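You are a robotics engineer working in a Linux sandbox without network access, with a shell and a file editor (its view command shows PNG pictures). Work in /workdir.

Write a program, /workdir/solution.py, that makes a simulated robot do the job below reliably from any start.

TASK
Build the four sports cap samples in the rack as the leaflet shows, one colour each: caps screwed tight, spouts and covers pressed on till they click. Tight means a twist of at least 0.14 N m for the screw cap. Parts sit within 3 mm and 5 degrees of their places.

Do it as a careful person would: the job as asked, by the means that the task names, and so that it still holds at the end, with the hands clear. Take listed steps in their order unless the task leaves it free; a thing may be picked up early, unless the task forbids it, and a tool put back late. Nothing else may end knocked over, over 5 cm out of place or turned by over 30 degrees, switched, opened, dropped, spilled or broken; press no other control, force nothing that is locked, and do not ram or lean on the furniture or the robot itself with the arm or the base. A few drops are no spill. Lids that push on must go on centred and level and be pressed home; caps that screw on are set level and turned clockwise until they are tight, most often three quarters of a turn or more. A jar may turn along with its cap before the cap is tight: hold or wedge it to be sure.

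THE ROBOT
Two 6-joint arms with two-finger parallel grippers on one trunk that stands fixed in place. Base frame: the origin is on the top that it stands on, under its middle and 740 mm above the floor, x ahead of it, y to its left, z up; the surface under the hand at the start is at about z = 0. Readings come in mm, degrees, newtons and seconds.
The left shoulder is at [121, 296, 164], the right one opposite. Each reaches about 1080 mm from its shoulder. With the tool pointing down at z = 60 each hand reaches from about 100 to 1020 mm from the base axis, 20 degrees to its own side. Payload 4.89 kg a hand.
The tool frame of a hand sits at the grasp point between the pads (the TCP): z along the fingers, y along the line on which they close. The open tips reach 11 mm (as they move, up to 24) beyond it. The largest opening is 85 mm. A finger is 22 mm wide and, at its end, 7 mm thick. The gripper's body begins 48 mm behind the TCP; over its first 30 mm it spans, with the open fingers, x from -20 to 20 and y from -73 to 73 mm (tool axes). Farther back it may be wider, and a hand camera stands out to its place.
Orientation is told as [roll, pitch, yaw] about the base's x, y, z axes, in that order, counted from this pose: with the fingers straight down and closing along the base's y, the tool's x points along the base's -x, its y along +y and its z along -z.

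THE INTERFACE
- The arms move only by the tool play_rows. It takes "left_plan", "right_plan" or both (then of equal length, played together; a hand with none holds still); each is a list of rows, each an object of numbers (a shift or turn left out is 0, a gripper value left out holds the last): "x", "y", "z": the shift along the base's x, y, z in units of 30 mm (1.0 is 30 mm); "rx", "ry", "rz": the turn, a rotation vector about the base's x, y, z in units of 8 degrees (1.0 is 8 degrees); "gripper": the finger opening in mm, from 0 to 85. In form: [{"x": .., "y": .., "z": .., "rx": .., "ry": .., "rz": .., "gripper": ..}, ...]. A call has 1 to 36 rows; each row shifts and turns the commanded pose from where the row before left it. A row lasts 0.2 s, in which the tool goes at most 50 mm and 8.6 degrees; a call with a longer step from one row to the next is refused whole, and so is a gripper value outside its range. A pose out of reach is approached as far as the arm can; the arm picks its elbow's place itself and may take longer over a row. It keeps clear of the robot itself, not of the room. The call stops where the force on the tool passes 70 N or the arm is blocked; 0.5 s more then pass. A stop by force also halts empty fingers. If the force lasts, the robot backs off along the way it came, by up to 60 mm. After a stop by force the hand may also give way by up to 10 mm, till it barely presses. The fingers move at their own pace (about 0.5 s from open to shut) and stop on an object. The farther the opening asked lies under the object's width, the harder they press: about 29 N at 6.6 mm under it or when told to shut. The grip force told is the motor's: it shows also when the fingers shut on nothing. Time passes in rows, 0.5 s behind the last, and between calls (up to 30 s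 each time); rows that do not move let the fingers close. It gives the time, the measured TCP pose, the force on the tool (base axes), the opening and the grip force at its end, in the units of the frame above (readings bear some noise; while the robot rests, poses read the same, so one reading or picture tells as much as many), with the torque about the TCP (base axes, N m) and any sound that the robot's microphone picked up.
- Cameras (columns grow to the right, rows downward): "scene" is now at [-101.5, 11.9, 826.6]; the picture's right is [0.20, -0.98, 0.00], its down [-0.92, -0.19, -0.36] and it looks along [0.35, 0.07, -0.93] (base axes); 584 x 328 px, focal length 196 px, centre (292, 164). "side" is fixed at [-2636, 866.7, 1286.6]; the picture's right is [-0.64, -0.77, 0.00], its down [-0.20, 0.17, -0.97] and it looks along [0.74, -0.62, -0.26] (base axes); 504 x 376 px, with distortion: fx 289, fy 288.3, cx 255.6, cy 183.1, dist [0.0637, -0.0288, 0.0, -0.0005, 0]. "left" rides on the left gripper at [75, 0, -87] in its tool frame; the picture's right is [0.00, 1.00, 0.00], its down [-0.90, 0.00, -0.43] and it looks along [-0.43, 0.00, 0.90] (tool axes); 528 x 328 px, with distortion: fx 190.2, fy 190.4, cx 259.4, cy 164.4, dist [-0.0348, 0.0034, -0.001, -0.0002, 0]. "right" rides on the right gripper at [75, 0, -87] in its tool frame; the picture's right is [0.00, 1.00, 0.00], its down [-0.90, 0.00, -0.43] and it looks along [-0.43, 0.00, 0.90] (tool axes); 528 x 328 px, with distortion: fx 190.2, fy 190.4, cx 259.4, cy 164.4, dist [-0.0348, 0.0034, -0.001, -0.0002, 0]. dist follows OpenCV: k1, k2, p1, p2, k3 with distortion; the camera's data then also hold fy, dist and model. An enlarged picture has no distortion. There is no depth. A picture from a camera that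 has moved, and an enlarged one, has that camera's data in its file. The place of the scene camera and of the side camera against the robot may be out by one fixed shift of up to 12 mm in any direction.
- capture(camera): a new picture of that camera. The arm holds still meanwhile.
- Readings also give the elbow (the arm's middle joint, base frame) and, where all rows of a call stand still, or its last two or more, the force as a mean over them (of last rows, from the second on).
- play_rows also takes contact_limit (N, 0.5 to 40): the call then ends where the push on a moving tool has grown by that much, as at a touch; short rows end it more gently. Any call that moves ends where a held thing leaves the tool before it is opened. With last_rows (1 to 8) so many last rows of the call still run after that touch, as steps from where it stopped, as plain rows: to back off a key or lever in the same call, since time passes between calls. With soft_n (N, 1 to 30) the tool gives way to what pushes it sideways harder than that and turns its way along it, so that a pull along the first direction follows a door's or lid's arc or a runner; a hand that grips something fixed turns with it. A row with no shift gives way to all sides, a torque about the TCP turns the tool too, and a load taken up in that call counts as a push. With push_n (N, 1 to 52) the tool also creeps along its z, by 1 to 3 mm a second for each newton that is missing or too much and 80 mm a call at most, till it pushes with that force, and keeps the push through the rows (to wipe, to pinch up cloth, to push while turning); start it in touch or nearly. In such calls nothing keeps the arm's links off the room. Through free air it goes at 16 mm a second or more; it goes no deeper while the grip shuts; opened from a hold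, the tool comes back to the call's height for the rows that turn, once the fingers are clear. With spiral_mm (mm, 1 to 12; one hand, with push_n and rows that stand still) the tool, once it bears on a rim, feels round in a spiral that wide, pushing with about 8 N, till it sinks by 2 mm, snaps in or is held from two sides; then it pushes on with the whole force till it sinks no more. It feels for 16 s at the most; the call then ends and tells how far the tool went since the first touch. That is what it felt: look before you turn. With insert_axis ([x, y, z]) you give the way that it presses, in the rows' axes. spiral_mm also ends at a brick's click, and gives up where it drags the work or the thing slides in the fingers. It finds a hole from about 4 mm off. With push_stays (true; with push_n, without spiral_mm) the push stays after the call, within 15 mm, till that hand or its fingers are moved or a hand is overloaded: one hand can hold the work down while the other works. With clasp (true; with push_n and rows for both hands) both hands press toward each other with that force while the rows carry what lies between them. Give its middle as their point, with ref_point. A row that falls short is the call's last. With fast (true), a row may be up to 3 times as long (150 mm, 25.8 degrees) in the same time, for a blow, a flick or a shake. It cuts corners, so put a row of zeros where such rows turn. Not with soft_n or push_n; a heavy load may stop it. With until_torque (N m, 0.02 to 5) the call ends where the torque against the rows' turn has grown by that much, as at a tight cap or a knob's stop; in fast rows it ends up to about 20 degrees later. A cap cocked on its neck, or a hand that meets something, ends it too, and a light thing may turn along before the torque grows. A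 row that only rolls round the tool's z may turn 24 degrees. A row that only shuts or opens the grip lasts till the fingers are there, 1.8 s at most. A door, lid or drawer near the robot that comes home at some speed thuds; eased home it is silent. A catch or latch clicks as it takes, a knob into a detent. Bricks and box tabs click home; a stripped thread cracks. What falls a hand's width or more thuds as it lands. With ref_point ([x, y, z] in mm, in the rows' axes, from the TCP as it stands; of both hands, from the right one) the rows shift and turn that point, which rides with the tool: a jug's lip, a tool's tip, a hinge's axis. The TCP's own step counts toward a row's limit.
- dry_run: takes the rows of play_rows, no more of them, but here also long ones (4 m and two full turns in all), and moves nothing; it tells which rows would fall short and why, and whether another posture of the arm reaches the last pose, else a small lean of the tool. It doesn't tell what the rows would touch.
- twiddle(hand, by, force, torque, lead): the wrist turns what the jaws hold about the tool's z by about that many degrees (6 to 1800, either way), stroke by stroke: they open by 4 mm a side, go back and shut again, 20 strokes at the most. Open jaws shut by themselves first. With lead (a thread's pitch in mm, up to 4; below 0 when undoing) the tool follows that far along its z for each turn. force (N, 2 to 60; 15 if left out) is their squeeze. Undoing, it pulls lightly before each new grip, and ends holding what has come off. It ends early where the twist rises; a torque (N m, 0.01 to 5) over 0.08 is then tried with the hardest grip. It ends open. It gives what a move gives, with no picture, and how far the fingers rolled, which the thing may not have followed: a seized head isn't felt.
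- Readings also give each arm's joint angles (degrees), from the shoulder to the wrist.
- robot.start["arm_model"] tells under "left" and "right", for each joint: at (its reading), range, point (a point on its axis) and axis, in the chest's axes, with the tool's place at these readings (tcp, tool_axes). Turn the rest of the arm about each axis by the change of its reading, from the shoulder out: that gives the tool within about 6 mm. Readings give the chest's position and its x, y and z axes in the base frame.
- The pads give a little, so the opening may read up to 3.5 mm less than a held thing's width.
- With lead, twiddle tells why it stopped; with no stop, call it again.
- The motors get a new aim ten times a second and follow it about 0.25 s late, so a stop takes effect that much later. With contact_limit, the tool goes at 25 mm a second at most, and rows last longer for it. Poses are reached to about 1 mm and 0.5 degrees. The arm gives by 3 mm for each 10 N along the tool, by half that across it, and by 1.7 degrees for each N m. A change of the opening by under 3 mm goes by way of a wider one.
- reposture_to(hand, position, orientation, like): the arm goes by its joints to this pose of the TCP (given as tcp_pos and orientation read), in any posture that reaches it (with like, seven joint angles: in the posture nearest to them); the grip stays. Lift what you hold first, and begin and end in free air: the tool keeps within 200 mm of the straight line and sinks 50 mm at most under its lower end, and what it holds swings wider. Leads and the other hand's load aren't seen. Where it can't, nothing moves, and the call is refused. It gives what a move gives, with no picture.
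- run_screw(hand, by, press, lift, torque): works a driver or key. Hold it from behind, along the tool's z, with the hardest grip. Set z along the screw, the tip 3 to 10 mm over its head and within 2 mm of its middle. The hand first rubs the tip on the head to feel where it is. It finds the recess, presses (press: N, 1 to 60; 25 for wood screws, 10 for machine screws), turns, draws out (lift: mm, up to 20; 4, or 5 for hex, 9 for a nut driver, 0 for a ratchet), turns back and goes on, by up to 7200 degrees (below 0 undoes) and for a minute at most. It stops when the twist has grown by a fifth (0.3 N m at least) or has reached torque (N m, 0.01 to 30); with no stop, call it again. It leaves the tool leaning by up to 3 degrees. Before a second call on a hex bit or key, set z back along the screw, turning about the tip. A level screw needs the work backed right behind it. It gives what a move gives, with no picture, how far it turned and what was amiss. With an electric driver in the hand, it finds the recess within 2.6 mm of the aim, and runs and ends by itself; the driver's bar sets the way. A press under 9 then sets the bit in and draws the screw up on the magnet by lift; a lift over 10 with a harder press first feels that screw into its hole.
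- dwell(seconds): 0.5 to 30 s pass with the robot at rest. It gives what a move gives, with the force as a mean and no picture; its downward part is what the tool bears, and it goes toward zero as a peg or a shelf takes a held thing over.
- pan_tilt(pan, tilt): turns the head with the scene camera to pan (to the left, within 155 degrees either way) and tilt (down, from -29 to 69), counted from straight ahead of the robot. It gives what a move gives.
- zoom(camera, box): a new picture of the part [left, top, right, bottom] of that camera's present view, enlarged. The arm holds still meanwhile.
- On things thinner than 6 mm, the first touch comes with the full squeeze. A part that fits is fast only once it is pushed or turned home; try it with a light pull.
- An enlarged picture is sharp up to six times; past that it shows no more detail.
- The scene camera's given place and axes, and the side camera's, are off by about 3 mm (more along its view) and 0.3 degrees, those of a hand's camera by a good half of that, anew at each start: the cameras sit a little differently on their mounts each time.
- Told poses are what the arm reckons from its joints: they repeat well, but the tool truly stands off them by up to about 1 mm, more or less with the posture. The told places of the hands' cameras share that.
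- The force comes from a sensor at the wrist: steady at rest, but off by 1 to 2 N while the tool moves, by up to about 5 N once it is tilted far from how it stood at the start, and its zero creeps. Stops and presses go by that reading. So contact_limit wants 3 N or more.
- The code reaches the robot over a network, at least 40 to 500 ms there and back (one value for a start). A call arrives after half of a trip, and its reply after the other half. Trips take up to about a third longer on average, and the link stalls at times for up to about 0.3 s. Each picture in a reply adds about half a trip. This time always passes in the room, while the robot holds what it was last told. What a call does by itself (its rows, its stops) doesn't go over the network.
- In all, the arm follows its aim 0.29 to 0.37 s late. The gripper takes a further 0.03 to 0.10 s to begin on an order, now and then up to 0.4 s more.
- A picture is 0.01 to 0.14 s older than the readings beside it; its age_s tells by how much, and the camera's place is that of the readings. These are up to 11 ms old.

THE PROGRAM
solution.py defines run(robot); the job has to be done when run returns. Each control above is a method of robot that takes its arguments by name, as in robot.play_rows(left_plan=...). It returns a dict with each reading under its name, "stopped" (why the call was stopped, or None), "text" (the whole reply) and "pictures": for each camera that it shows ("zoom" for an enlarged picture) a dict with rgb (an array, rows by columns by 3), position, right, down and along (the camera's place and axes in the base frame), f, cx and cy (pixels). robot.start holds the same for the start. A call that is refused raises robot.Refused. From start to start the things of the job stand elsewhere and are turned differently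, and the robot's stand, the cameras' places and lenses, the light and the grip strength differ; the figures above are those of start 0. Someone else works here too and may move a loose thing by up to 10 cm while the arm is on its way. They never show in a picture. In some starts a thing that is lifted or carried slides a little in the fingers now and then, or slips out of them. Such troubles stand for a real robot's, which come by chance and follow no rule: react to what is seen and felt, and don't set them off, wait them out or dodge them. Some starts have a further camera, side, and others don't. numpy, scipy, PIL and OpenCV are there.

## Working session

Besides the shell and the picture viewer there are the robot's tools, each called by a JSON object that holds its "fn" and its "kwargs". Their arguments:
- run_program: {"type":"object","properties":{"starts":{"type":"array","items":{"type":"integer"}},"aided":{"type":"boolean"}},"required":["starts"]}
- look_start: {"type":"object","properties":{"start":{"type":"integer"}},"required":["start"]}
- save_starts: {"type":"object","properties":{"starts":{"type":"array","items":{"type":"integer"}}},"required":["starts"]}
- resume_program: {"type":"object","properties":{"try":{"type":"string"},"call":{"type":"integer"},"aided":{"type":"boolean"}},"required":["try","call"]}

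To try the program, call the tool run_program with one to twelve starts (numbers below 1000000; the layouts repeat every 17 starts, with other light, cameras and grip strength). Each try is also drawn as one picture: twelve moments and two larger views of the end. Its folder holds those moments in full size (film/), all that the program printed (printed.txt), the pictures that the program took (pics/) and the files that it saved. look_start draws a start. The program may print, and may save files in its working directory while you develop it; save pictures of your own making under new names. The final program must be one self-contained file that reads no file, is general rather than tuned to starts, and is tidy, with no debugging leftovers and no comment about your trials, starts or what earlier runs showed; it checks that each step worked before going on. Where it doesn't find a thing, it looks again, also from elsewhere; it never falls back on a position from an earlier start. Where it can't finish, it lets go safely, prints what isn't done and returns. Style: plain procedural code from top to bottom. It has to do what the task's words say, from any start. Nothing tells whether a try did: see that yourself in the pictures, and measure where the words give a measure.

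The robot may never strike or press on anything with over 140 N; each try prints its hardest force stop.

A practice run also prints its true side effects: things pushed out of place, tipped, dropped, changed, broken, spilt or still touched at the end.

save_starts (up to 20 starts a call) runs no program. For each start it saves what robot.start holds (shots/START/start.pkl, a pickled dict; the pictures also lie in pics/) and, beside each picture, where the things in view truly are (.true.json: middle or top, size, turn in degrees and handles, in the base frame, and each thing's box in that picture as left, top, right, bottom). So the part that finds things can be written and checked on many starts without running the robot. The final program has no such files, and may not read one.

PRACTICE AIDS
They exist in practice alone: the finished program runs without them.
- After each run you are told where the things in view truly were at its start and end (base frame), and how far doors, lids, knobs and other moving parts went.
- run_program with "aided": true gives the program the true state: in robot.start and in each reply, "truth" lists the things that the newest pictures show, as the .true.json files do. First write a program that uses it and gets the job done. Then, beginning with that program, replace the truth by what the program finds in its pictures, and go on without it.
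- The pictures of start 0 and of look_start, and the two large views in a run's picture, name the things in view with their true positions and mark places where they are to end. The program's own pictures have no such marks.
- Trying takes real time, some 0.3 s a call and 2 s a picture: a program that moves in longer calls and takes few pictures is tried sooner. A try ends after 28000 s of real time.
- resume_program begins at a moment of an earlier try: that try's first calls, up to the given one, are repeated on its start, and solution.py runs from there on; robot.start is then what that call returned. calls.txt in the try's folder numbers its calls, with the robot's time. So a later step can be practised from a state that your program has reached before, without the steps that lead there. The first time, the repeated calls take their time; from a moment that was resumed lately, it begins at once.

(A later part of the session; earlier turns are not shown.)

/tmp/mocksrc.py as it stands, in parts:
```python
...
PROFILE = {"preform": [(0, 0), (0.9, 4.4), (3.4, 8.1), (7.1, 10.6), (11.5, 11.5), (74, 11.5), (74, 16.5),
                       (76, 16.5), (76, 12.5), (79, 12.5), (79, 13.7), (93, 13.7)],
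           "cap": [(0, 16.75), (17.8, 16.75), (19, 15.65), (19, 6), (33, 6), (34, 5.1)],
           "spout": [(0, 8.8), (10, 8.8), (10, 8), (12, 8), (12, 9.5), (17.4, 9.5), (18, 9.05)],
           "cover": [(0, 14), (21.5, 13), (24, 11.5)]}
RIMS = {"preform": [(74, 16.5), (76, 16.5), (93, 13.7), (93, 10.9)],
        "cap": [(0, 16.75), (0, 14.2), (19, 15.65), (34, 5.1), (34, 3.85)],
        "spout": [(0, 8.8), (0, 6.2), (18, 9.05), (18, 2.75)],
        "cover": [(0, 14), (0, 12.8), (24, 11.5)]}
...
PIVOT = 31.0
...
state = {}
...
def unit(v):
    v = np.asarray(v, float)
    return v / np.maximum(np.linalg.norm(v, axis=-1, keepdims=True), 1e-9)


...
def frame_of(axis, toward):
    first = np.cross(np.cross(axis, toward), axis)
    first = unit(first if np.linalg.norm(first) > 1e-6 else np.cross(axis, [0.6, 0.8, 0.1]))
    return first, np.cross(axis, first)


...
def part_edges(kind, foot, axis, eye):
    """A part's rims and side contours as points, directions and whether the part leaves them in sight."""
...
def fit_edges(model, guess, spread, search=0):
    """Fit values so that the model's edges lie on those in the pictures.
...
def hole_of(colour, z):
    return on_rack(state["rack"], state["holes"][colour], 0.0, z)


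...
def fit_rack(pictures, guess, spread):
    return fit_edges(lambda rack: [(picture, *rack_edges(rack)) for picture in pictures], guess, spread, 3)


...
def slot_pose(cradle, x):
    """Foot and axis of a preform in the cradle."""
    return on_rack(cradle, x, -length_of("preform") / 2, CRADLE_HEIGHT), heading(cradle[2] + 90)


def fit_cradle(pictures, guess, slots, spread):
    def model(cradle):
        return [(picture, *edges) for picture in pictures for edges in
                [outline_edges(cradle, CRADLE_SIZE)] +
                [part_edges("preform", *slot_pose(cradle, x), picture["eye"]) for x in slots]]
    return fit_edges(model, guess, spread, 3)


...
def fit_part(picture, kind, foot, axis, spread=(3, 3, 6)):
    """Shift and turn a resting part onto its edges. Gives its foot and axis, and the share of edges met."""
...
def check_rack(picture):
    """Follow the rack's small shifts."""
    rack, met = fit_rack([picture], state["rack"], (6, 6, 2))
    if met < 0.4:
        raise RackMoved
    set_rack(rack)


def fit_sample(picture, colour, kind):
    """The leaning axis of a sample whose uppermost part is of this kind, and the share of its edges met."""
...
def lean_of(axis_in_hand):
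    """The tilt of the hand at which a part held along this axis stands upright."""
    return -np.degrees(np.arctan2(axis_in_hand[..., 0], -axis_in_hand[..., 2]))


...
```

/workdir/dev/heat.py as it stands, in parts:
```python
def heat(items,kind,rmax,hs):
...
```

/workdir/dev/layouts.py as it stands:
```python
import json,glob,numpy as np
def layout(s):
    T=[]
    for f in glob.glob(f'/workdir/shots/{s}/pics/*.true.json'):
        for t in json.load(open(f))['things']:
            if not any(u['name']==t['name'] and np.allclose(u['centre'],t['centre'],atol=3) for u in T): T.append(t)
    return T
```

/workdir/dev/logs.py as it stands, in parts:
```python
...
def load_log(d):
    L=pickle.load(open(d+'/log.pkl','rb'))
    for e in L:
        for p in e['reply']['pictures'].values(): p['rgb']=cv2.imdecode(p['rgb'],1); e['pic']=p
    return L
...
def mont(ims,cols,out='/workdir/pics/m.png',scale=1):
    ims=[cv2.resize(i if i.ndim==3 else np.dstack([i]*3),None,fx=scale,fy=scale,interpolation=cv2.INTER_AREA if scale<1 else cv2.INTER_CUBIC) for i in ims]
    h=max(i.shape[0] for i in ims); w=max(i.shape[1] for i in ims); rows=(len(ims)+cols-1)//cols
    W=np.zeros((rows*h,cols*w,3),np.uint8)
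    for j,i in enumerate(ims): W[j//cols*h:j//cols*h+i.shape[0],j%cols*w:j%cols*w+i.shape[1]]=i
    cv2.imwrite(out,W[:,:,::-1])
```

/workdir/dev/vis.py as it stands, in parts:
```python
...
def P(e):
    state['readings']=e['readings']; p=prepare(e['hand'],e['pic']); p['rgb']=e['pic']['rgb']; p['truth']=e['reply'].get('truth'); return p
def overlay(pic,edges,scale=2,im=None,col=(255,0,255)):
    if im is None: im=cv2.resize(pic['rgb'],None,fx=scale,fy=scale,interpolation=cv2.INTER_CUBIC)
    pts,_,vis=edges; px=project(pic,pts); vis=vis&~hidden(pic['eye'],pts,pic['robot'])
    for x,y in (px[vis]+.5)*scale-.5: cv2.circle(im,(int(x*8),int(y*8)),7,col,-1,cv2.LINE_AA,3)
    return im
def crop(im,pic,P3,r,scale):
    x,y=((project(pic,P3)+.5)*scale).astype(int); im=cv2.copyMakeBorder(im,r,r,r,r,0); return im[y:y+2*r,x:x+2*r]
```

```bash
cd /workdir && cat dev/rec.py dev/vis.py dev/logs.py dev/heat.py dev/ed.py; ls dev runs/027_start16; head -50 runs/027_start1/printed.txt | cut -c1-200
```

```text
# ---- dev recorder
import pickle,time,copy,inspect,traceback
LOG=[]
_order=order
def order(name,**k):
    r=_order(name,**k)
    state['calls']=state.get('calls',0)+1
    if name in('zoom','capture'):
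        tag=[f.function for f in inspect.stack(0)[1:7]]
        rr={a:b for a,b in r.items() if a!='pictures'}
        rr['pictures']={n:{**p,'rgb':cv2.imencode('.png',np.asarray(p['rgb']))[1]} for n,p in r['pictures'].items()}
        LOG.append(dict(tag=tag,note=state.get('note'),hand=k.get('camera'),box=k.get('box'),reply=rr,call=state['calls'],
            readings={a:b for a,b in state['readings'].items() if a not in('pictures','text','truth')},
            state=copy.deepcopy({a:b for a,b in state.items() if a not in('robot','readings','truth')})))
    if 'truth' in r: state['truth']=r['truth']
    return r
def dump(): pickle.dump(LOG,open('log.pkl','wb'))
_run=run
def run(robot):
    try: _run(robot)
    except Exception: print(traceback.format_exc())
    print('end clock',state['readings']['clock'],'calls',state['calls'],'cpu',round(time.process_time()))
    dump()
import sys; sys.path.insert(0,'/workdir/dev')
from logs import *
import os
for f in sorted(os.listdir('/workdir/src')):
    if f.endswith('.py'): exec(compile(open('/workdir/src/'+f).read(),f,'exec'))
NOM=np.r_[75,0,-87,Rotation.from_matrix(np.array([[0,1,0],[-0.9028,0,-0.4301],[-0.4301,0,0.9028]]).T).as_rotvec(degrees=True)]
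state['mount']={h:NOM.copy() for h in HANDS}
def P(e):
    state['readings']=e['readings']; p=prepare(e['hand'],e['pic']); p['rgb']=e['pic']['rgb']; p['truth']=e['reply'].get('truth'); return p
def overlay(pic,edges,scale=2,im=None,col=(255,0,255)):
    if im is None: im=cv2.resize(pic['rgb'],None,fx=scale,fy=scale,interpolation=cv2.INTER_CUBIC)
    pts,_,vis=edges; px=project(pic,pts); vis=vis&~hidden(pic['eye'],pts,pic['robot'])
    for x,y in (px[vis]+.5)*scale-.5: cv2.circle(im,(int(x*8),int(y*8)),7,col,-1,cv2.LINE_AA,3)
    return im
def crop(im,pic,P3,r,scale):
    x,y=((project(pic,P3)+.5)*scale).astype(int); im=cv2.copyMakeBorder(im,r,r,r,r,0); return im[y:y+2*r,x:x+2*r]
import pickle,cv2,numpy as np,glob,sys
sys.path.insert(0,'/workdir/dev')
from layouts import layout
def load_log(d):
    L=pickle.load(open(d+'/log.pkl','rb'))
    for e in L:
        for p in e['reply']['pictures'].values(): p['rgb']=cv2.imdecode(p['rgb'],1); e['pic']=p
    return L
def all_truth(L,s):
    T=layout(s%17)
    for e in L:
        for t in e['reply'].get('truth',[]):
            if not any(u['name']==t['name'] and np.allclose(u['centre'],t['centre'],atol=4) for u in T): T.append(t)
    return T
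def mont(ims,cols,out='/workdir/pics/m.png',scale=1):
    ims=[cv2.resize(i if i.ndim==3 else np.dstack([i]*3),None,fx=scale,fy=scale,interpolation=cv2.INTER_AREA if scale<1 else cv2.INTER_CUBIC) for i in ims]
    h=max(i.shape[0] for i in ims); w=max(i.shape[1] for i in ims); rows=(len(ims)+cols-1)//cols
    W=np.zeros((rows*h,cols*w,3),np.uint8)
    for j,i in enumerate(ims): W[j//cols*h:j//cols*h+i.shape[0],j%cols*w:j%cols*w+i.shape[1]]=i
    cv2.imwrite(out,W[:,:,::-1])
def heat(items,kind,rmax,hs):
    rs=np.arange(1,rmax,.05); H=np.zeros((len(hs),len(rs))); N=H*0+1e-6
    for p,foot,axis in items:
        a,b=frame_of(axis,p['eye']-foot)
        for i,h in enumerate(hs):
            ring,d=circle(foot*0,a,b,1.,72); pts=foot+h*axis+rs[:,None,None]*ring
            px=project(p,pts); mid=pts[len(rs)//2]; al=unit(project(p,mid+.1*d)-project(p,mid)); n=al@[[0,1],[-1,0]]
            st=edge_strength(p,px,n); ok=in_frame(p,px)
            H[i]+=(st/(st+.03)*ok).sum(1); N[i]+=ok.sum(1)
    return rs,H/N
def show(rs,hs,H,name):
    mx=(H==ndimage.maximum_filter(H,(7,11)))&(H>np.percentile(H,90))
    print(name,[(round(float(hs[i]),2),round(float(rs[j]),2),round(float(H[i,j]),2)) for i,j in sorted(np.argwhere(mx).tolist(),key=lambda ij:-H[ij[0],ij[1]])[:8]])
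    im=cv2.applyColorMap((255*H/H.max()).astype(np.uint8)[::-1],cv2.COLORMAP_VIRIDIS)[:,:,::-1]
    return cv2.resize(im,(len(rs),int((hs[-1]-hs[0])*20)))
def sub(p,pairs):
    p='/workdir/src/'+p; s=open(p).read()
    for a,b in pairs:
        assert a in s,(p,a); s=s.replace(a,b)
    open(p,'w').write(s)
def cut(p,a,b,new):
    p='/workdir/src/'+p; s=open(p).read(); i=s.index(a); j=s.index(b,i) if b else len(s); open(p,'w').write(s[:i]+new+s[j:])
dev:
base.py
chk.py
consts_tmp.py
e1.py
e10.py
e11.py
e12.py
e13.py
e14.py
e15.py
e16.py
e17.py
e18.py
e2.py
e3.py
e4.py
e5.py
e6.py
e7.py
e8.py
e9.py
ed.py
feas.py
fit1.py
fit2.py
heat.py
kin.py
layouts.py
logs.py
mock.py
mockrun.py
nbv.py
pic.py
reach.py
rec.py
t_case.py
t_dim.py
t_find.py
t_heat.py
t_lab.py
tmp_help.py
vis.py

runs/027_start16:
calls.txt
film
film.png
log.pkl
pics
printed.txt
solution.py
missing []
== blue preform 69.6
calibrate left 3 0.95 [ 1.59 -1.89  0.61 -0.36  0.02 -0.23]
  cradle [ 0.7 -1.1 -0.1] 0.55 0.56 [-0.  0.  0.]
  grasp err [-0.2 -0.6 -0.5] width 22.8
  held [-0.79  4.19  6.06 -0.47] 0.65
  rack [-0.4  0.6  0.2] 1.0
  settle [ 0.3   0.13 -0.33] foot 20.0 None [-2.5 -5.8  1.3] 
  rack [ 0.3  0.5 -0. ] 0.98
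  after [ 2.8 -0. ] 0.63
== red preform 154.3
  cradle [-0.3 -0.6  0.2] 0.55 0.57 [-0.  -0.2  0. ]
  grasp err [-0.5 -0.8  0.4] width 22.8
  held [ 0.06  1.11 -0.36 -0.22] 0.64
  rack [-0.2 -0.5 -0.1] 0.97
  settle [0.2  0.14 0.17] foot 19.2 None [-0.6 -2.  -0.3] 
  rack [0.2 0.4 0.1] 0.98
  after [0.3 0.6] 0.64
== yellow preform 198.9
  cradle [-0.3 -0.5 -0. ] 0.54 0.67 [-0.   0.1  0. ]
  grasp err [-1.1 -0.9  0.7] width 22.4
  held [ 0.04  0.18  0.44 -0.62] 0.72
  rack [-0.3 -0.8 -0.1] 0.96
  settle [-0.06 -0.4   0.06] foot 18.9 None [-0.1 -2.2 -0.4] 
  rack [-0.3 -0.2  0.3] 0.89
  after [0.5 0.1] 0.59
== grey preform 242.0
  cradle [ 1.8 -1.1  0.3] 0.52 0.62 [-2.   0.1  0. ]
  grasp err [-0.5 -0.2  1. ] width 22.8
  held [ 0.17  0.96 -0.24 -0.3 ] 0.64
  rack [ 1.4 -0.1 -0.1] 0.97
  settle [0.92 0.4  0.78] foot 18.0 None [2.6 0.4 1.6] 
  rack [-0.4  0.2  0.2] 0.63
  after [-0.4 -0.3] 0.52
== grey cap 284.9
  part [-1.1  0.8  0. ] [0. 0. 1.]
  grasp err [ 0.  -0.5  0.5] width 33.3
  held [ 0.18 -0.23 -0.13 -0.79] 0.86
  rack [ 0.3  0.2 -0.5] 1.0
  sample [-0.3 -0.5] 0.63
  settle [-0.13  0.33 -0.34] foot 98.4 stopped in row 8 (left hand): the force on the tool changed by as much as was asked;  [-0.1 -0.2  0. ] 
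grey cap: Trouble('it did not go over the neck')
  held [-0.03 -0.04 -0.1   0.02] 0.84
  rack [-0.2 -0.2 -0. ] 0.98
  sample [-0.4 -0.3] 0.63
  settle [ 0.2  -0.3  -0.17] foot 89.3 stopped in row 15 (left hand): the force on the tool changed by as much as was asked;  [-0.4 -0.1  1.4] 
  wedge [ 5.7 -1.4  7.3] [0.02 0.02 0.02] 330 j6 167.8 -> [ 4.3 -1.5  6.1] [-0.06  0.07  0.02] j6 -161.6 h 86.3 None
  wedge [-6.4  2.5 10.6] [ 0.1  -0.13  0.  ] 335 j6 164.0 -> [-3.6  0.1  1.4] [-0.02 -0.15 -0.04] j6 -134.1 h 83.9 stopped in row 16 (left hand): the torque grew by the amount asked; the commanded pos
  rack [0.8 1.1 0.7] 0.84
  after [0.1 0. ] 0.83
```

```bash
cd /workdir && export OMP_NUM_THREADS=1 OPENBLAS_NUM_THREADS=1 && cat > dev/t_held.py <<'E'
from vis import *
ims=[]
for s in (16,5,1):
    L=load_log(f'/workdir/runs/027_start{s}')
    for e in L:
        if 'line_up' in e['tag'] and e['state']['held']['kind']=='preform':
            st=e['state']; state.update(st); p=P(e); h=st['held']; tcp,ax=p['tool']
            foot,axis=tcp+ax@h['foot'],ax@h['axis']
            tr=[t for t in (e['reply'].get('truth') or []) if 'preform' in t['name'] and h['colour'] in t['name']]
            mid=foot+46.5*axis
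            print(s,h['colour'],'foot',h['foot'].round(1),'lean',round(float(lean_of(h['axis'])),1),'mid err(tool)',[( (np.array(t['centre'])-mid)@ax).round(1) for t in tr], 'world',[(np.array(t['centre'])-mid).round(1) for t in tr])
            if s==16 and len(ims)<1: print(tr)
            if (s,h['colour']) not in [k for k,_ in ims]:
                im=overlay(p,part_edges('preform',foot,axis,p['eye']),2)
                ims.append(((s,h['colour']),im))
print([k for k,_ in ims], ims[0][1].shape)
mont([i for _,i in ims[:4]],2,scale=0.8)
E
cd dev && python3 t_held.py
```

```text
16 blue foot [-32.7  -0.   38.6] lean -49.8 mid err(tool) [] world []
[]
16 blue foot [-34.2  -0.3  39.3] lean -51.1 mid err(tool) [] world []
16 red foot [32.  -0.  38.8] lean 49.8 mid err(tool) [] world []
16 red foot [32.4 -0.1 39.1] lean 52.3 mid err(tool) [] world []
16 red foot [32.4  0.  40.6] lean 54.9 mid err(tool) [] world []
16 red foot [32.4 -0.  40.5] lean 55.8 mid err(tool) [] world []
16 red foot [32.3  0.1 40.6] lean 55.7 mid err(tool) [] world []
16 red foot [32.4  0.  40.5] lean 56.0 mid err(tool) [] world []
5 blue foot [-31.3   0.   39.4] lean -49.6 mid err(tool) [] world []
5 blue foot [-28.4   0.6  43.6] lean -46.4 mid err(tool) [] world []
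5 blue foot [-30.3   0.6  45.6] lean -46.2 mid err(tool) [] world []
5 blue foot [-30.5   0.6  42.5] lean -48.0 mid err(tool) [] world []
5 blue foot [-30.9   0.6  42.3] lean -48.3 mid err(tool) [] world []
5 red foot [32.5 -0.  38.1] lean 50.3 mid err(tool) [] world []
5 red foot [31.8  0.7 39.4] lean 51.6 mid err(tool) [] world []
5 red foot [31.6  0.4 41.3] lean 53.9 mid err(tool) [] world []
5 red foot [31.6  0.4 41.3] lean 54.6 mid err(tool) [] world []
5 red foot [31.9  0.3 40.7] lean 55.5 mid err(tool) [] world []
5 red foot [32.   0.4 40.6] lean 55.0 mid err(tool) [] world []
1 blue foot [32.  0. 39.] lean 50.0 mid err(tool) [] world []
1 red foot [32.3  0.  38.1] lean 50.1 mid err(tool) [] world []
1 yellow foot [32.8  0.  37.9] lean 49.9 mid err(tool) [] world []
1 grey foot [32.4 -0.  37.5] lean 50.1 mid err(tool) [] world []
[(16, 'blue'), (16, 'red'), (5, 'blue'), (5, 'red'), (1, 'blue'), (1, 'red'), (1, 'yellow'), (1, 'grey')] (656, 1056, 3)
```

View /workdir/pics/m.png

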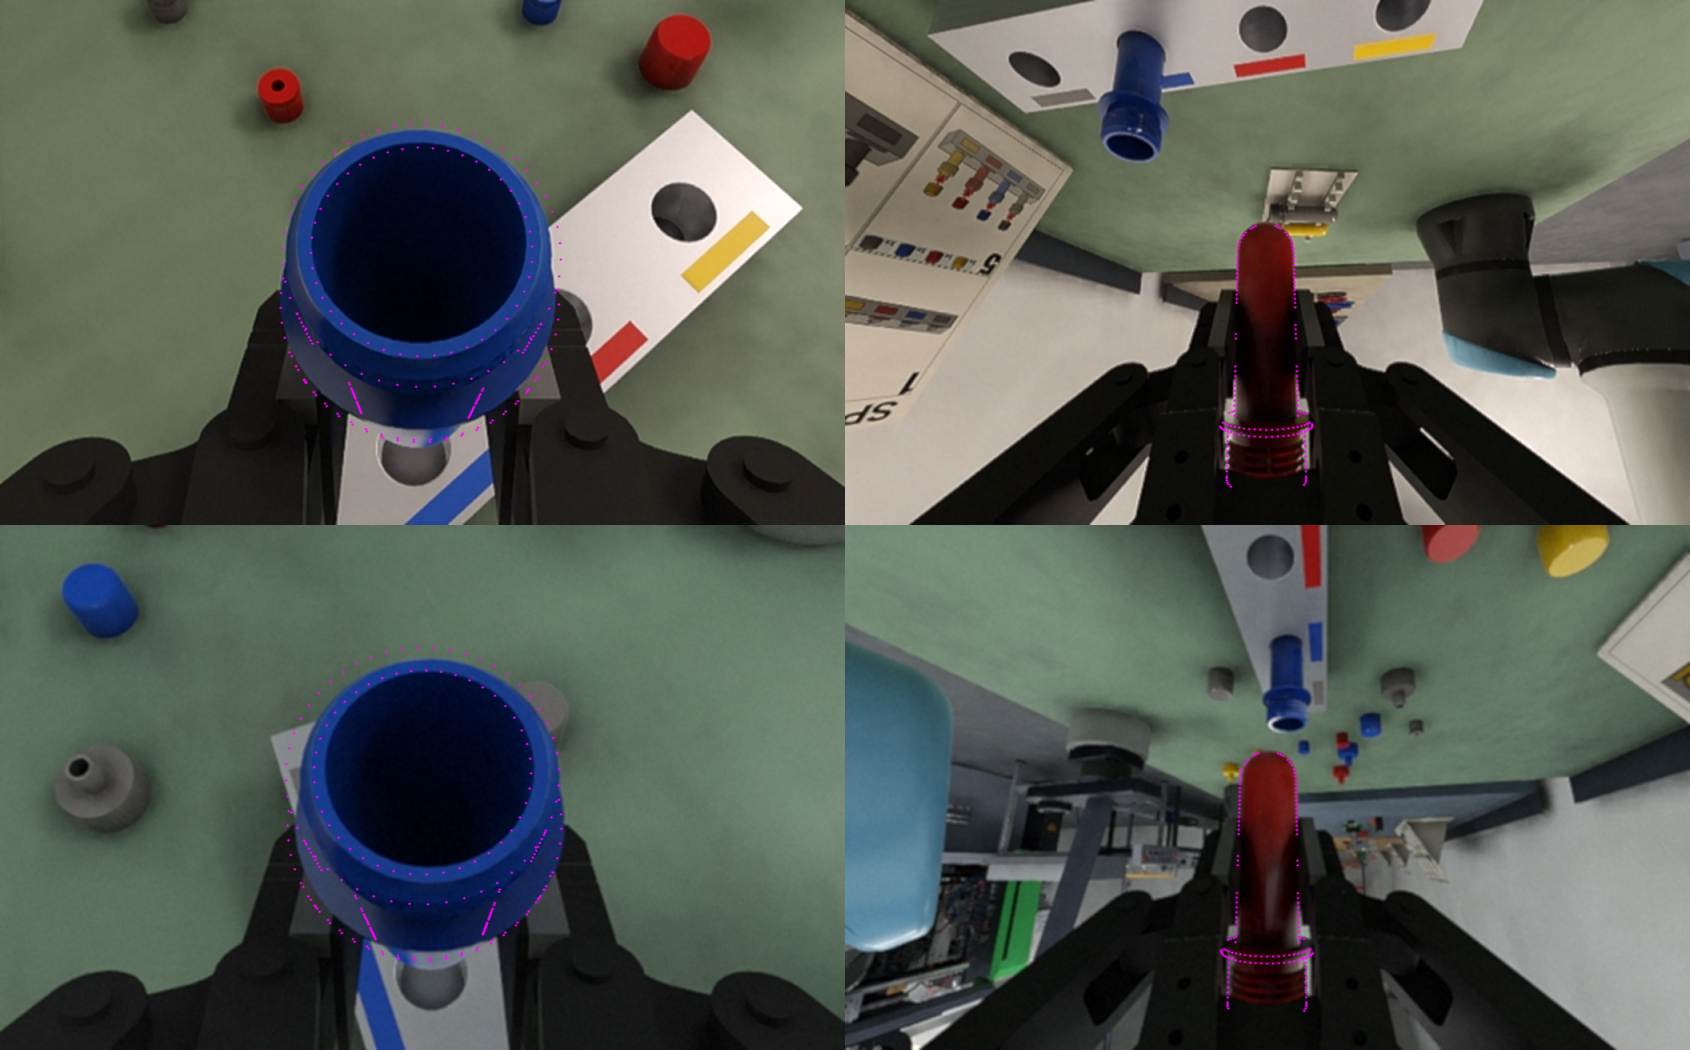

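```bash
cd /workdir/dev && export OMP_NUM_THREADS=1 && python3 -c "
from logs import *
L=load_log('/workdir/runs/027_start16')
for e in L[-8:-5]:
    print(e['tag'][:4]); 
    for t in e['reply'].get('truth') or []: print('   ',t)
"; grep -n "" /workdir/runs/027_start16/calls.txt | sed -n 38,75p | cut -c1-170
```

```text
['zoom', 'look', 'mount', 'build']
    {'name': 'sample rack', 'centre': [352.0, 42.0, 21.0], 'size': [270.0, 56.0, 42.0], 'yaw': -180.0, 'tilt': 0, 'foot_top_z': [0.0, 42.0]}
    {'name': 'preform', 'centre': [310.0, 317.0, 24.0], 'size': [33.0, 33.0, 93.0], 'yaw': -104.0, 'tilt': 90, 'foot_top_z': [6.0, 41.0]}
    {'name': 'preform', 'centre': [384.0, 42.0, 55.0], 'size': [33.0, 33.0, 93.0], 'yaw': 135.0, 'tilt': 0, 'foot_top_z': [8.0, 101.0]}
    {'name': 'preform', 'centre': [322.0, 366.0, 24.0], 'size': [33.0, 33.0, 93.0], 'yaw': -104.0, 'tilt': 90, 'foot_top_z': [6.0, 41.0]}
    {'name': 'screw cap', 'centre': [339.0, -301.0, 17.0], 'size': [34.0, 34.0, 34.0], 'yaw': -66.0, 'tilt': 0, 'foot_top_z': [0.0, 34.0]}
    {'name': 'spout', 'centre': [344.0, -196.0, 9.0], 'size': [19.0, 19.0, 18.0], 'yaw': -24.0, 'tilt': 0, 'foot_top_z': [0.0, 18.0]}
    {'name': 'dust cover', 'centre': [489.0, -129.0, 12.0], 'size': [28.0, 28.0, 24.0], 'yaw': 148.0, 'tilt': 0, 'foot_top_z': [0.0, 24.0]}
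    {'name': 'screw cap', 'centre': [277.0, -258.0, 17.0], 'size': [34.0, 34.0, 34.0], 'yaw': 1.0, 'tilt': 0, 'foot_top_z': [0.0, 34.0]}
    {'name': 'screw cap', 'centre': [483.0, -327.0, 17.0], 'size': [34.0, 34.0, 34.0], 'yaw': 131.0, 'tilt': 0, 'foot_top_z': [0.0, 34.0]}
    {'name': 'spout', 'centre': [333.0, -115.0, 9.0], 'size': [19.0, 19.0, 18.0], 'yaw': 6.0, 'tilt': 0, 'foot_top_z': [0.0, 18.0]}
    {'name': 'screw cap', 'centre': [204.0, -240.0, 17.0], 'size': [34.0, 34.0, 34.0], 'yaw': -85.0, 'tilt': 0, 'foot_top_z': [0.0, 34.0]}
    {'name': 'spout', 'centre': [347.0, -369.0, 9.0], 'size': [19.0, 19.0, 18.0], 'yaw': 34.0, 'tilt': 0, 'foot_top_z': [0.0, 18.0]}
    {'name': 'dust cover', 'centre': [333.0, -57.0, 12.0], 'size': [28.0, 28.0, 24.0], 'yaw': 162.0, 'tilt': 0, 'foot_top_z': [0.0, 24.0]}
    {'name': 'leaflet', 'centre': [660.0, -15.0, 133.0], 'size': [420.0, 193.0, 265.0], 'yaw': -88.0, 'tilt': 0, 'foot_top_z': [0.0, 265.0]}
    {'name': 'preform cradle', 'centre': [317.0, 341.0, 12.0], 'size': [200.0, 100.0, 23.0], 'yaw': -104.0, 'tilt': 0, 'foot_top_z': [0.0, 23.0]}
['zoom', 'look', 'locate', 'pick']
    {'name': 'sample rack', 'centre': [352.0, 42.0, 21.0], 'size': [270.0, 56.0, 42.0], 'yaw': -180.0, 'tilt': 0, 'foot_top_z': [0.0, 42.0]}
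    {'name': 'preform', 'centre': [310.0, 317.0, 24.0], 'size': [33.0, 33.0, 93.0], 'yaw': -104.0, 'tilt': 90, 'foot_top_z': [6.0, 41.0]}
    {'name': 'preform', 'centre': [384.0, 42.0, 55.0], 'size': [33.0, 33.0, 93.0], 'yaw': 135.0, 'tilt': 0, 'foot_top_z': [8.0, 101.0]}
    {'name': 'preform', 'centre': [298.0, 268.0, 24.0], 'size': [33.0, 33.0, 93.0], 'yaw': -104.0, 'tilt': 90, 'foot_top_z': [6.0, 41.0]}
    {'name': 'preform', 'centre': [322.0, 366.0, 24.0], 'size': [33.0, 33.0, 93.0], 'yaw': -104.0, 'tilt': 90, 'foot_top_z': [6.0, 41.0]}
    {'name': 'screw cap', 'centre': [339.0, -301.0, 17.0], 'size': [34.0, 34.0, 34.0], 'yaw': -66.0, 'tilt': 0, 'foot_top_z': [0.0, 34.0]}
    {'name': 'spout', 'centre': [344.0, -196.0, 9.0], 'size': [19.0, 19.0, 18.0], 'yaw': -24.0, 'tilt': 0, 'foot_top_z': [0.0, 18.0]}
    {'name': 'dust cover', 'centre': [489.0, -129.0, 12.0], 'size': [28.0, 28.0, 24.0], 'yaw': 148.0, 'tilt': 0, 'foot_top_z': [0.0, 24.0]}
    {'name': 'screw cap', 'centre': [277.0, -258.0, 17.0], 'size': [34.0, 34.0, 34.0], 'yaw': 1.0, 'tilt': 0, 'foot_top_z': [0.0, 34.0]}
    {'name': 'screw cap', 'centre': [483.0, -327.0, 17.0], 'size': [34.0, 34.0, 34.0], 'yaw': 131.0, 'tilt': 0, 'foot_top_z': [0.0, 34.0]}
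    {'name': 'spout', 'centre': [333.0, -115.0, 9.0], 'size': [19.0, 19.0, 18.0], 'yaw': 6.0, 'tilt': 0, 'foot_top_z': [0.0, 18.0]}
    {'name': 'screw cap', 'centre': [204.0, -240.0, 17.0], 'size': [34.0, 34.0, 34.0], 'yaw': -85.0, 'tilt': 0, 'foot_top_z': [0.0, 34.0]}
    {'name': 'spout', 'centre': [347.0, -369.0, 9.0], 'size': [19.0, 19.0, 18.0], 'yaw': 34.0, 'tilt': 0, 'foot_top_z': [0.0, 18.0]}
    {'name': 'dust cover', 'centre': [333.0, -57.0, 12.0], 'size': [28.0, 28.0, 24.0], 'yaw': 162.0, 'tilt': 0, 'foot_top_z': [0.0, 24.0]}
    {'name': 'preform cradle', 'centre': [317.0, 341.0, 12.0], 'size': [200.0, 100.0, 23.0], 'yaw': -104.0, 'tilt': 0, 'foot_top_z': [0.0, 23.0]}
    {'name': 'leaflet', 'centre': [660.0, -15.0, 133.0], 'size': [420.0, 193.0, 265.0], 'yaw': -88.0, 'tilt': 0, 'foot_top_z': [0.0, 265.0]}
['zoom', 'look', 'line_up', 'insert_preform']
    {'name': 'sample rack', 'centre': [352.0, 42.0, 21.0], 'size': [270.0, 56.0, 42.0], 'yaw': -180.0, 'tilt': 0, 'foot_top_z': [0.0, 42.0]}
    {'name': 'preform', 'centre': [310.0, 317.0, 24.0], 'size': [33.0, 33.0, 93.0], 'yaw': -104.0, 'tilt': 90, 'foot_top_z': [6.0, 41.0]}
    {'name': 'preform', 'centre': [384.0, 42.0, 55.0], 'size': [33.0, 33.0, 93.0], 'yaw': 135.0, 'tilt': 0, 'foot_top_z': [8.0, 101.0]}
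    {'name': 'preform', 'centre': [318.0, 43.0, 191.0], 'size': [33.0, 33.0, 93.0], 'yaw': -6.0, 'tilt': 1, 'foot_top_z': [144.0, 238.0]}
    {'name': 'preform', 'centre': [322.0, 366.0, 24.0], 'size': [33.0, 33.0, 93.0], 'yaw': -104.0, 'tilt': 90, 'foot_top_z': [6.0, 41.0]}
    {'name': 'screw cap', 'centre': [339.0, -301.0, 17.0], 'size': [34.0, 34.0, 34.0], 'yaw': -66.0, 'tilt': 0, 'foot_top_z': [0.0, 34.0]}
    {'name': 'spout', 'centre': [344.0, -196.0, 9.0], 'size': [19.0, 19.0, 18.0], 'yaw': -24.0, 'tilt': 0, 'foot_top_z': [0.0, 18.0]}
    {'name': 'dust cover', 'centre': [489.0, -129.0, 12.0], 'size': [28.0, 28.0, 24.0], 'yaw': 148.0, 'tilt': 0, 'foot_top_z': [0.0, 24.0]}
    {'name': 'screw cap', 'centre': [277.0, -258.0, 17.0], 'size': [34.0, 34.0, 34.0], 'yaw': 1.0, 'tilt': 0, 'foot_top_z': [0.0, 34.0]}
    {'name': 'screw cap', 'centre': [483.0, -327.0, 17.0], 'size': [34.0, 34.0, 34.0], 'yaw': 131.0, 'tilt': 0, 'foot_top_z': [0.0, 34.0]}
    {'name': 'spout', 'centre': [333.0, -115.0, 9.0], 'size': [19.0, 19.0, 18.0], 'yaw': 6.0, 'tilt': 0, 'foot_top_z': [0.0, 18.0]}
    {'name': 'screw cap', 'centre': [204.0, -240.0, 17.0], 'size': [34.0, 34.0, 34.0], 'yaw': -85.0, 'tilt': 0, 'foot_top_z': [0.0, 34.0]}
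    {'name': 'spout', 'centre': [347.0, -369.0, 9.0], 'size': [19.0, 19.0, 18.0], 'yaw': 34.0, 'tilt': 0, 'foot_top_z': [0.0, 18.0]}
    {'name': 'dust cover', 'centre': [333.0, -57.0, 12.0], 'size': [28.0, 28.0, 24.0], 'yaw': 162.0, 'tilt': 0, 'foot_top_z': [0.0, 24.0]}
    {'name': 'leaflet', 'centre': [660.0, -15.0, 133.0], 'size': [420.0, 193.0, 265.0], 'yaw': -88.0, 'tilt': 0, 'foot_top_z': [0.0, 265.0]}
    {'name': 'preform cradle', 'centre': [317.0, 341.0, 12.0], 'size': [200.0, 100.0, 23.0], 'yaw': -104.0, 'tilt': 0, 'foot_top_z': [0.0, 23.0]}
38:38 110.6 s play_rows
39:39 113.4 s play_rows
40:40 115.0 s play_rows
41:41 117.1 s play_rows
42:42 117.9 s play_rows
43:43 123.2 s play_rows
44:44 124.0 s play_rows
45:45 124.1 s zoom
46:46 125.2 s play_rows
47:47 126.5 s play_rows
48:48 127.7 s play_rows
49:49 131.6 s play_rows
50:50 132.4 s play_rows
51:51 133.8 s play_rows
52:52 135.1 s play_rows
53:53 136.0 s play_rows
54:54 136.0 s zoom
55:55 137.2 s play_rows
56:56 138.4 s play_rows
57:57 139.7 s play_rows
58:58 145.1 s play_rows
59:59 146.1 s play_rows
60:60 147.6 s play_rows
61:61 148.8 s play_rows
62:62 149.6 s play_rows
63:63 149.7 s zoom
64:64 155.3 s play_rows
65:65 156.2 s play_rows
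66:66 156.2 s zoom
67:67 158.6 s play_rows
68:68 161.4 s play_rows
69:69 162.4 s play_rows
70:70 164.5 s play_rows
71:71 165.3 s play_rows
72:72 170.2 s play_rows
73:73 171.1 s play_rows
74:74 171.1 s zoom
75:75 172.3 s play_rows
```

```bash
cd /workdir && export OMP_NUM_THREADS=1 OPENBLAS_NUM_THREADS=1 && cat > dev/t_pre.py <<'E'
from vis import *
exec(open('/workdir/dev/heat.py').read())
ims=[];items=[]
for s in (16,5,1):
    L=load_log(f'/workdir/runs/027_start{s}')
    for e in L:
        if 'locate' in e['tag'] and e['note'][1]=='preform' and len(ims)<4:
            st=e['state']; state.update(st); p=P(e); c=e['note'][0]
            cr,met=fit_cradle([p],state['cradle'],state['slots'].values(),(6,6,2))
            foot,axis,m=fit_part(p,'preform',*slot_pose(cr,state['slots'][c]),(2,2,1))
            im=overlay(p,part_edges('preform',foot,axis,p['eye']),5)
            ims.append(crop(im,p,foot+55*axis,330,5))
    for e in L:
        if e['tag'][2]=='mount' and e['note'][1]=='preform' and s==1 and len(ims)<8:
            st=e['state']; state.update(st); p=P(e); c=e['note'][0]
            check_rack(p); axis,m=fit_sample(p,c,'preform'); foot=hole_of(c,PIVOT)-23*axis
            im=overlay(p,part_edges('preform',foot,axis,p['eye']),4)
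            ims.append(crop(im,p,foot+75*axis,330,4))
mont(ims[:6],3,scale=0.85)
E
cd dev && python3 t_pre.py
```

```text
  rack [ 0.2  0.5 -0. ] 0.86
  rack [0.2 0.4 0.1] 0.79
  rack [-0.3 -0.3  0.3] 0.66
  rack [-0.4  0.2  0.2] 0.54
```

View /workdir/pics/m.png

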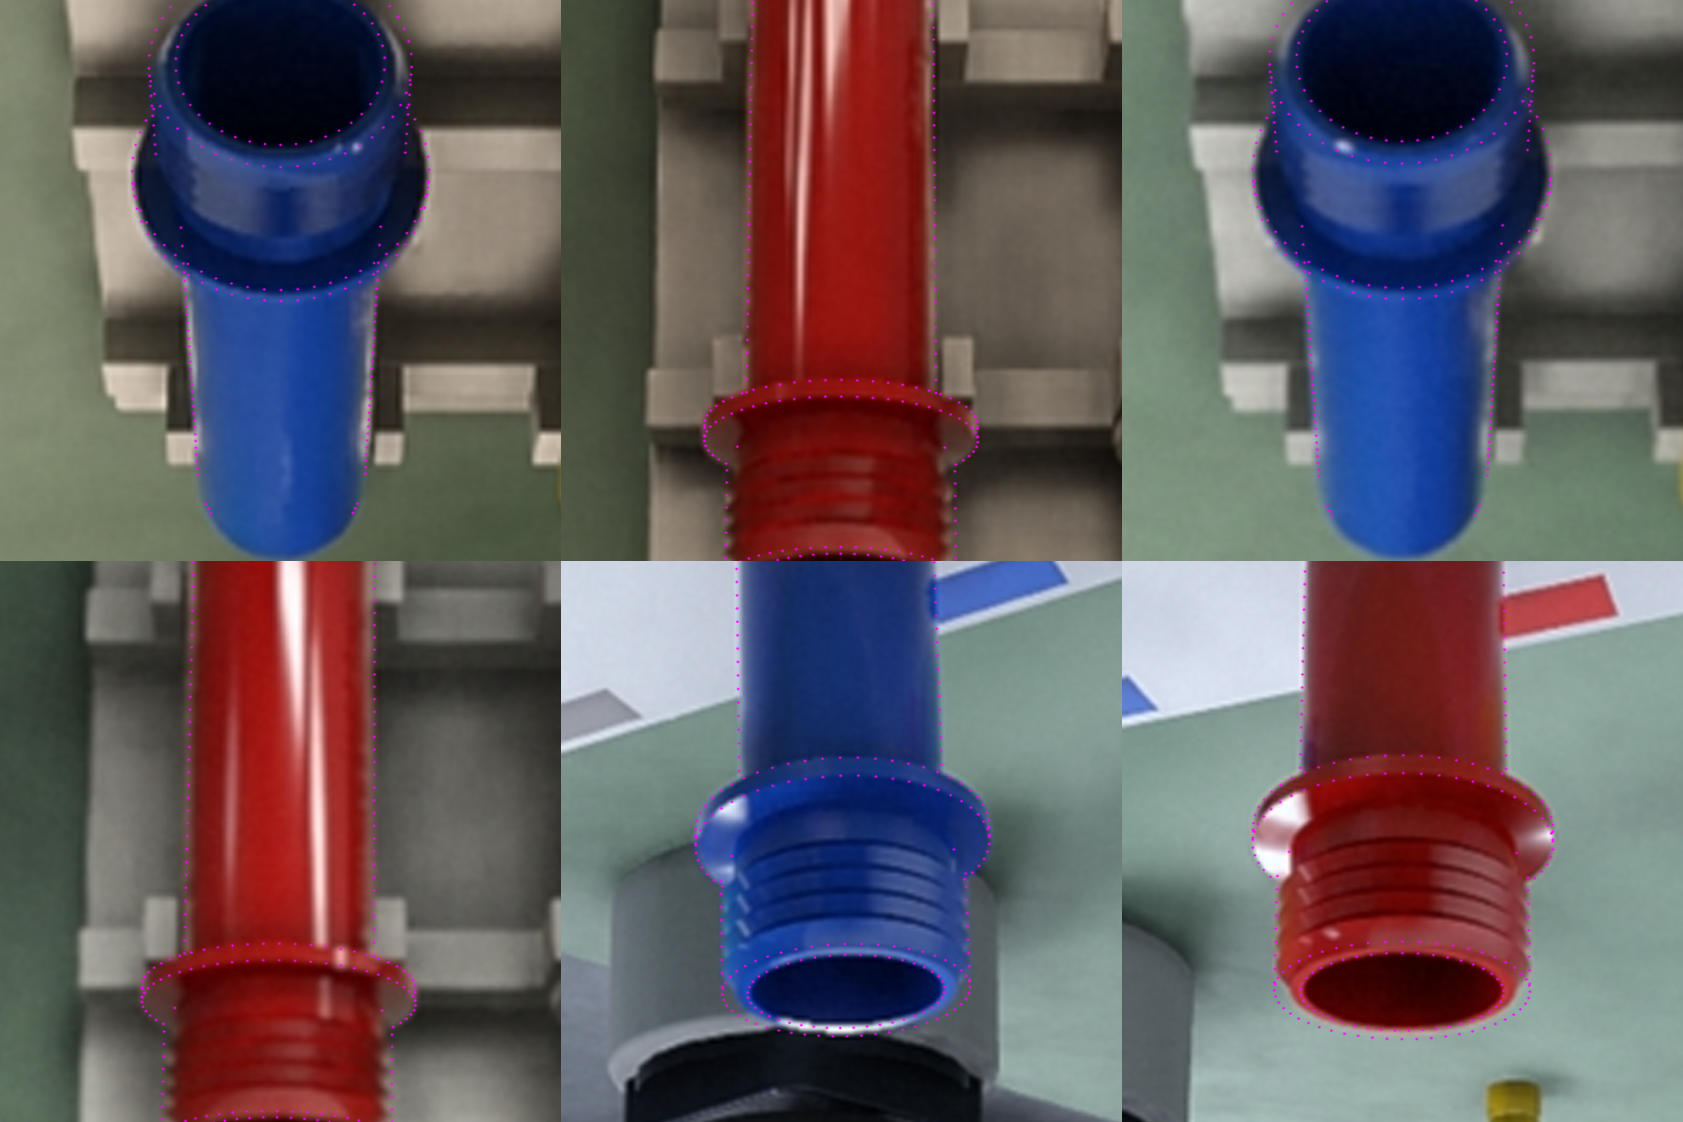

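```bash
cd /workdir && export OMP_NUM_THREADS=1 OPENBLAS_NUM_THREADS=1 && cat > dev/t_pre2.py <<'E'
from vis import *
def setdims(d):
    rb,rt,f0,f1,rf,rn,ro,ri,hc=d
    PROFILE['preform']=[(0,0)]+[(rb*(1-np.cos(a)),rb*np.sin(a)) for a in np.radians([22.5,45,67.5,90])]+[(f0,rt),(f0,rf),(f1,rf),(f1,12.5),(79,12.5),(80,rn),(hc,rn),(93,ro)]
    RIMS['preform']=[(f0,rf),(f1,rf),(93,ro),(93,ri)]
d0=np.array([11.3,11.4,74,76,16.5,13.6,12.4,10.9,90.])
setdims(d0)
items=[]
for s in (16,5,1):
    L=load_log(f'/workdir/runs/027_start{s}'); seen=set()
    for e in L:
        if not e['note'] or e['note'][1]!='preform': continue
        st=e['state']; state.update(st); c=e['note'][0]
        if 'locate' in e['tag']:
            p=P(e)
            cr,met=fit_cradle([p],state['cradle'],state['slots'].values(),(6,6,2))
            foot,axis,m=fit_part(p,'preform',*slot_pose(cr,state['slots'][c]),(2,2,1))
            items.append((p,foot,axis,'cradle',np.array([1,1,.3,.3,.3])))
        elif e['tag'][2]=='mount':
            p=P(e); state['rack']=fit_rack([p],state['rack'],(6,6,2))[0]; axis,m=fit_sample(p,c,'preform'); foot=hole_of(c,PIVOT)-23*axis
            items.append((p,foot,axis,'rack',np.array([.4,.4,.3,1,1])))
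        elif 'line_up' in e['tag'] and c not in seen:
            seen.add(c); p=P(e); h=st['held']; tcp,ax=p['tool']
            items.append((p,tcp+ax@h['foot'],ax@h['axis'],'held',np.array([1,1,1,1,1])))
def poseof(it,v):
    p,foot,axis=it[:3]; a,b=frame_of(axis,np.array([.6,.8,.1])); ax=unit(axis+np.radians(v[3])*a+np.radians(v[4])*b)
    return foot+v[:3]+40*(axis-ax),ax
d=d0.copy()
V=[np.zeros(5) for _ in items]
for it_ in range(3):
    setdims(d); mets=[]
    for i,it in enumerate(items):
        V[i],m=fit_edges(lambda v:[(it[0],*part_edges('preform',*poseof(it,v),it[0]['eye']))],np.zeros(5),it[4]); mets.append(m)
    print(np.round(mets,2))
    # silhouette residual by height
    def model(dd):
        setdims(dd)
        return [(it[0],*part_edges('preform',*poseof(it,v),it[0]['eye'])) for it,v in zip(items,V)]
    import math
    _ceil=np.ceil
    try:
        d,m=fit_edges(model,d,[.3,.3,.3,.3,.3,.3,.3,.3,.01]); print(d.round(2),m)
    except Exception as ex: print(ex); break
for it,v in zip(items,V): print(it[3],v.round(1))
E
cd dev && python3 t_pre2.py
```

```text
[0.52 0.28 0.63 0.64 0.7  0.47 0.5  0.62 0.6  0.68 0.62 0.65 0.73 0.65
 0.67 0.65 0.72 0.69 0.64 0.67 0.69 0.73]
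[11.25 11.22 73.96 76.02 16.49 13.54 12.34 10.71 90.  ] 0.6384028369899359
[0.53 0.3  0.7  0.65 0.75 0.43 0.76 0.71 0.62 0.7  0.63 0.66 0.76 0.68
 0.66 0.67 0.69 0.64 0.69 0.71 0.66 0.77]
[11.22 11.16 73.96 76.03 16.48 13.59 12.29 10.68 90.  ] 0.6548728635019548
[0.53 0.3  0.73 0.65 0.75 0.37 0.77 0.7  0.63 0.7  0.64 0.66 0.76 0.69
 0.66 0.69 0.68 0.66 0.7  0.72 0.64 0.77]
[11.21 11.13 73.96 76.04 16.47 13.6  12.24 10.66 90.  ] 0.6552070823232691
cradle [-1.1  0.4 -0.2 -0.1 -0.3]
held [-0.4 -0.3  0.9  1.   0.3]
rack [ 0.   0.3  0.1 -0.2 -0.3]
cradle [-0.1 -0.  -0.  -0.1 -0.1]
held [ 0.3  0.1 -0.8  0.1 -0.6]
cradle [-0.7  0.  -0.1  0.  -0. ]
held [-0.8 -0.4 -1.5 -0.2  0.1]
rack [-0.1 -0.3 -0.1  0.5  0.1]
cradle [-0.1 -0.1 -0.1 -0.1 -0.2]
held [ 0.2 -1.4 -0.5  0.7 -0.1]
cradle [ 0.   0.1 -0.1  0.1  0. ]
held [ 0.7  1.2 -1.   0.2 -1.4]
rack [ 0.1 -0.2 -0.2 -0.1  0.3]
cradle [-0.1 -0.  -0.1 -0.1 -0.1]
held [-0.6 -0.1 -0.9  0.2 -0.3]
rack [-0.1 -0.  -0.2 -0.3 -0.1]
cradle [-0.1  0.  -0.1  0.  -0.1]
held [-0.4  0.4 -0.2  0.2 -0.4]
rack [ 0.1 -0.1 -0.2 -0.3  0.2]
cradle [-0.1  0.1 -0.1 -0.1 -0.2]
held [ 0.5 -0.  -0.8  0.7  0.6]
rack [-0.1 -0.1 -0.3  0.4 -0.2]
```

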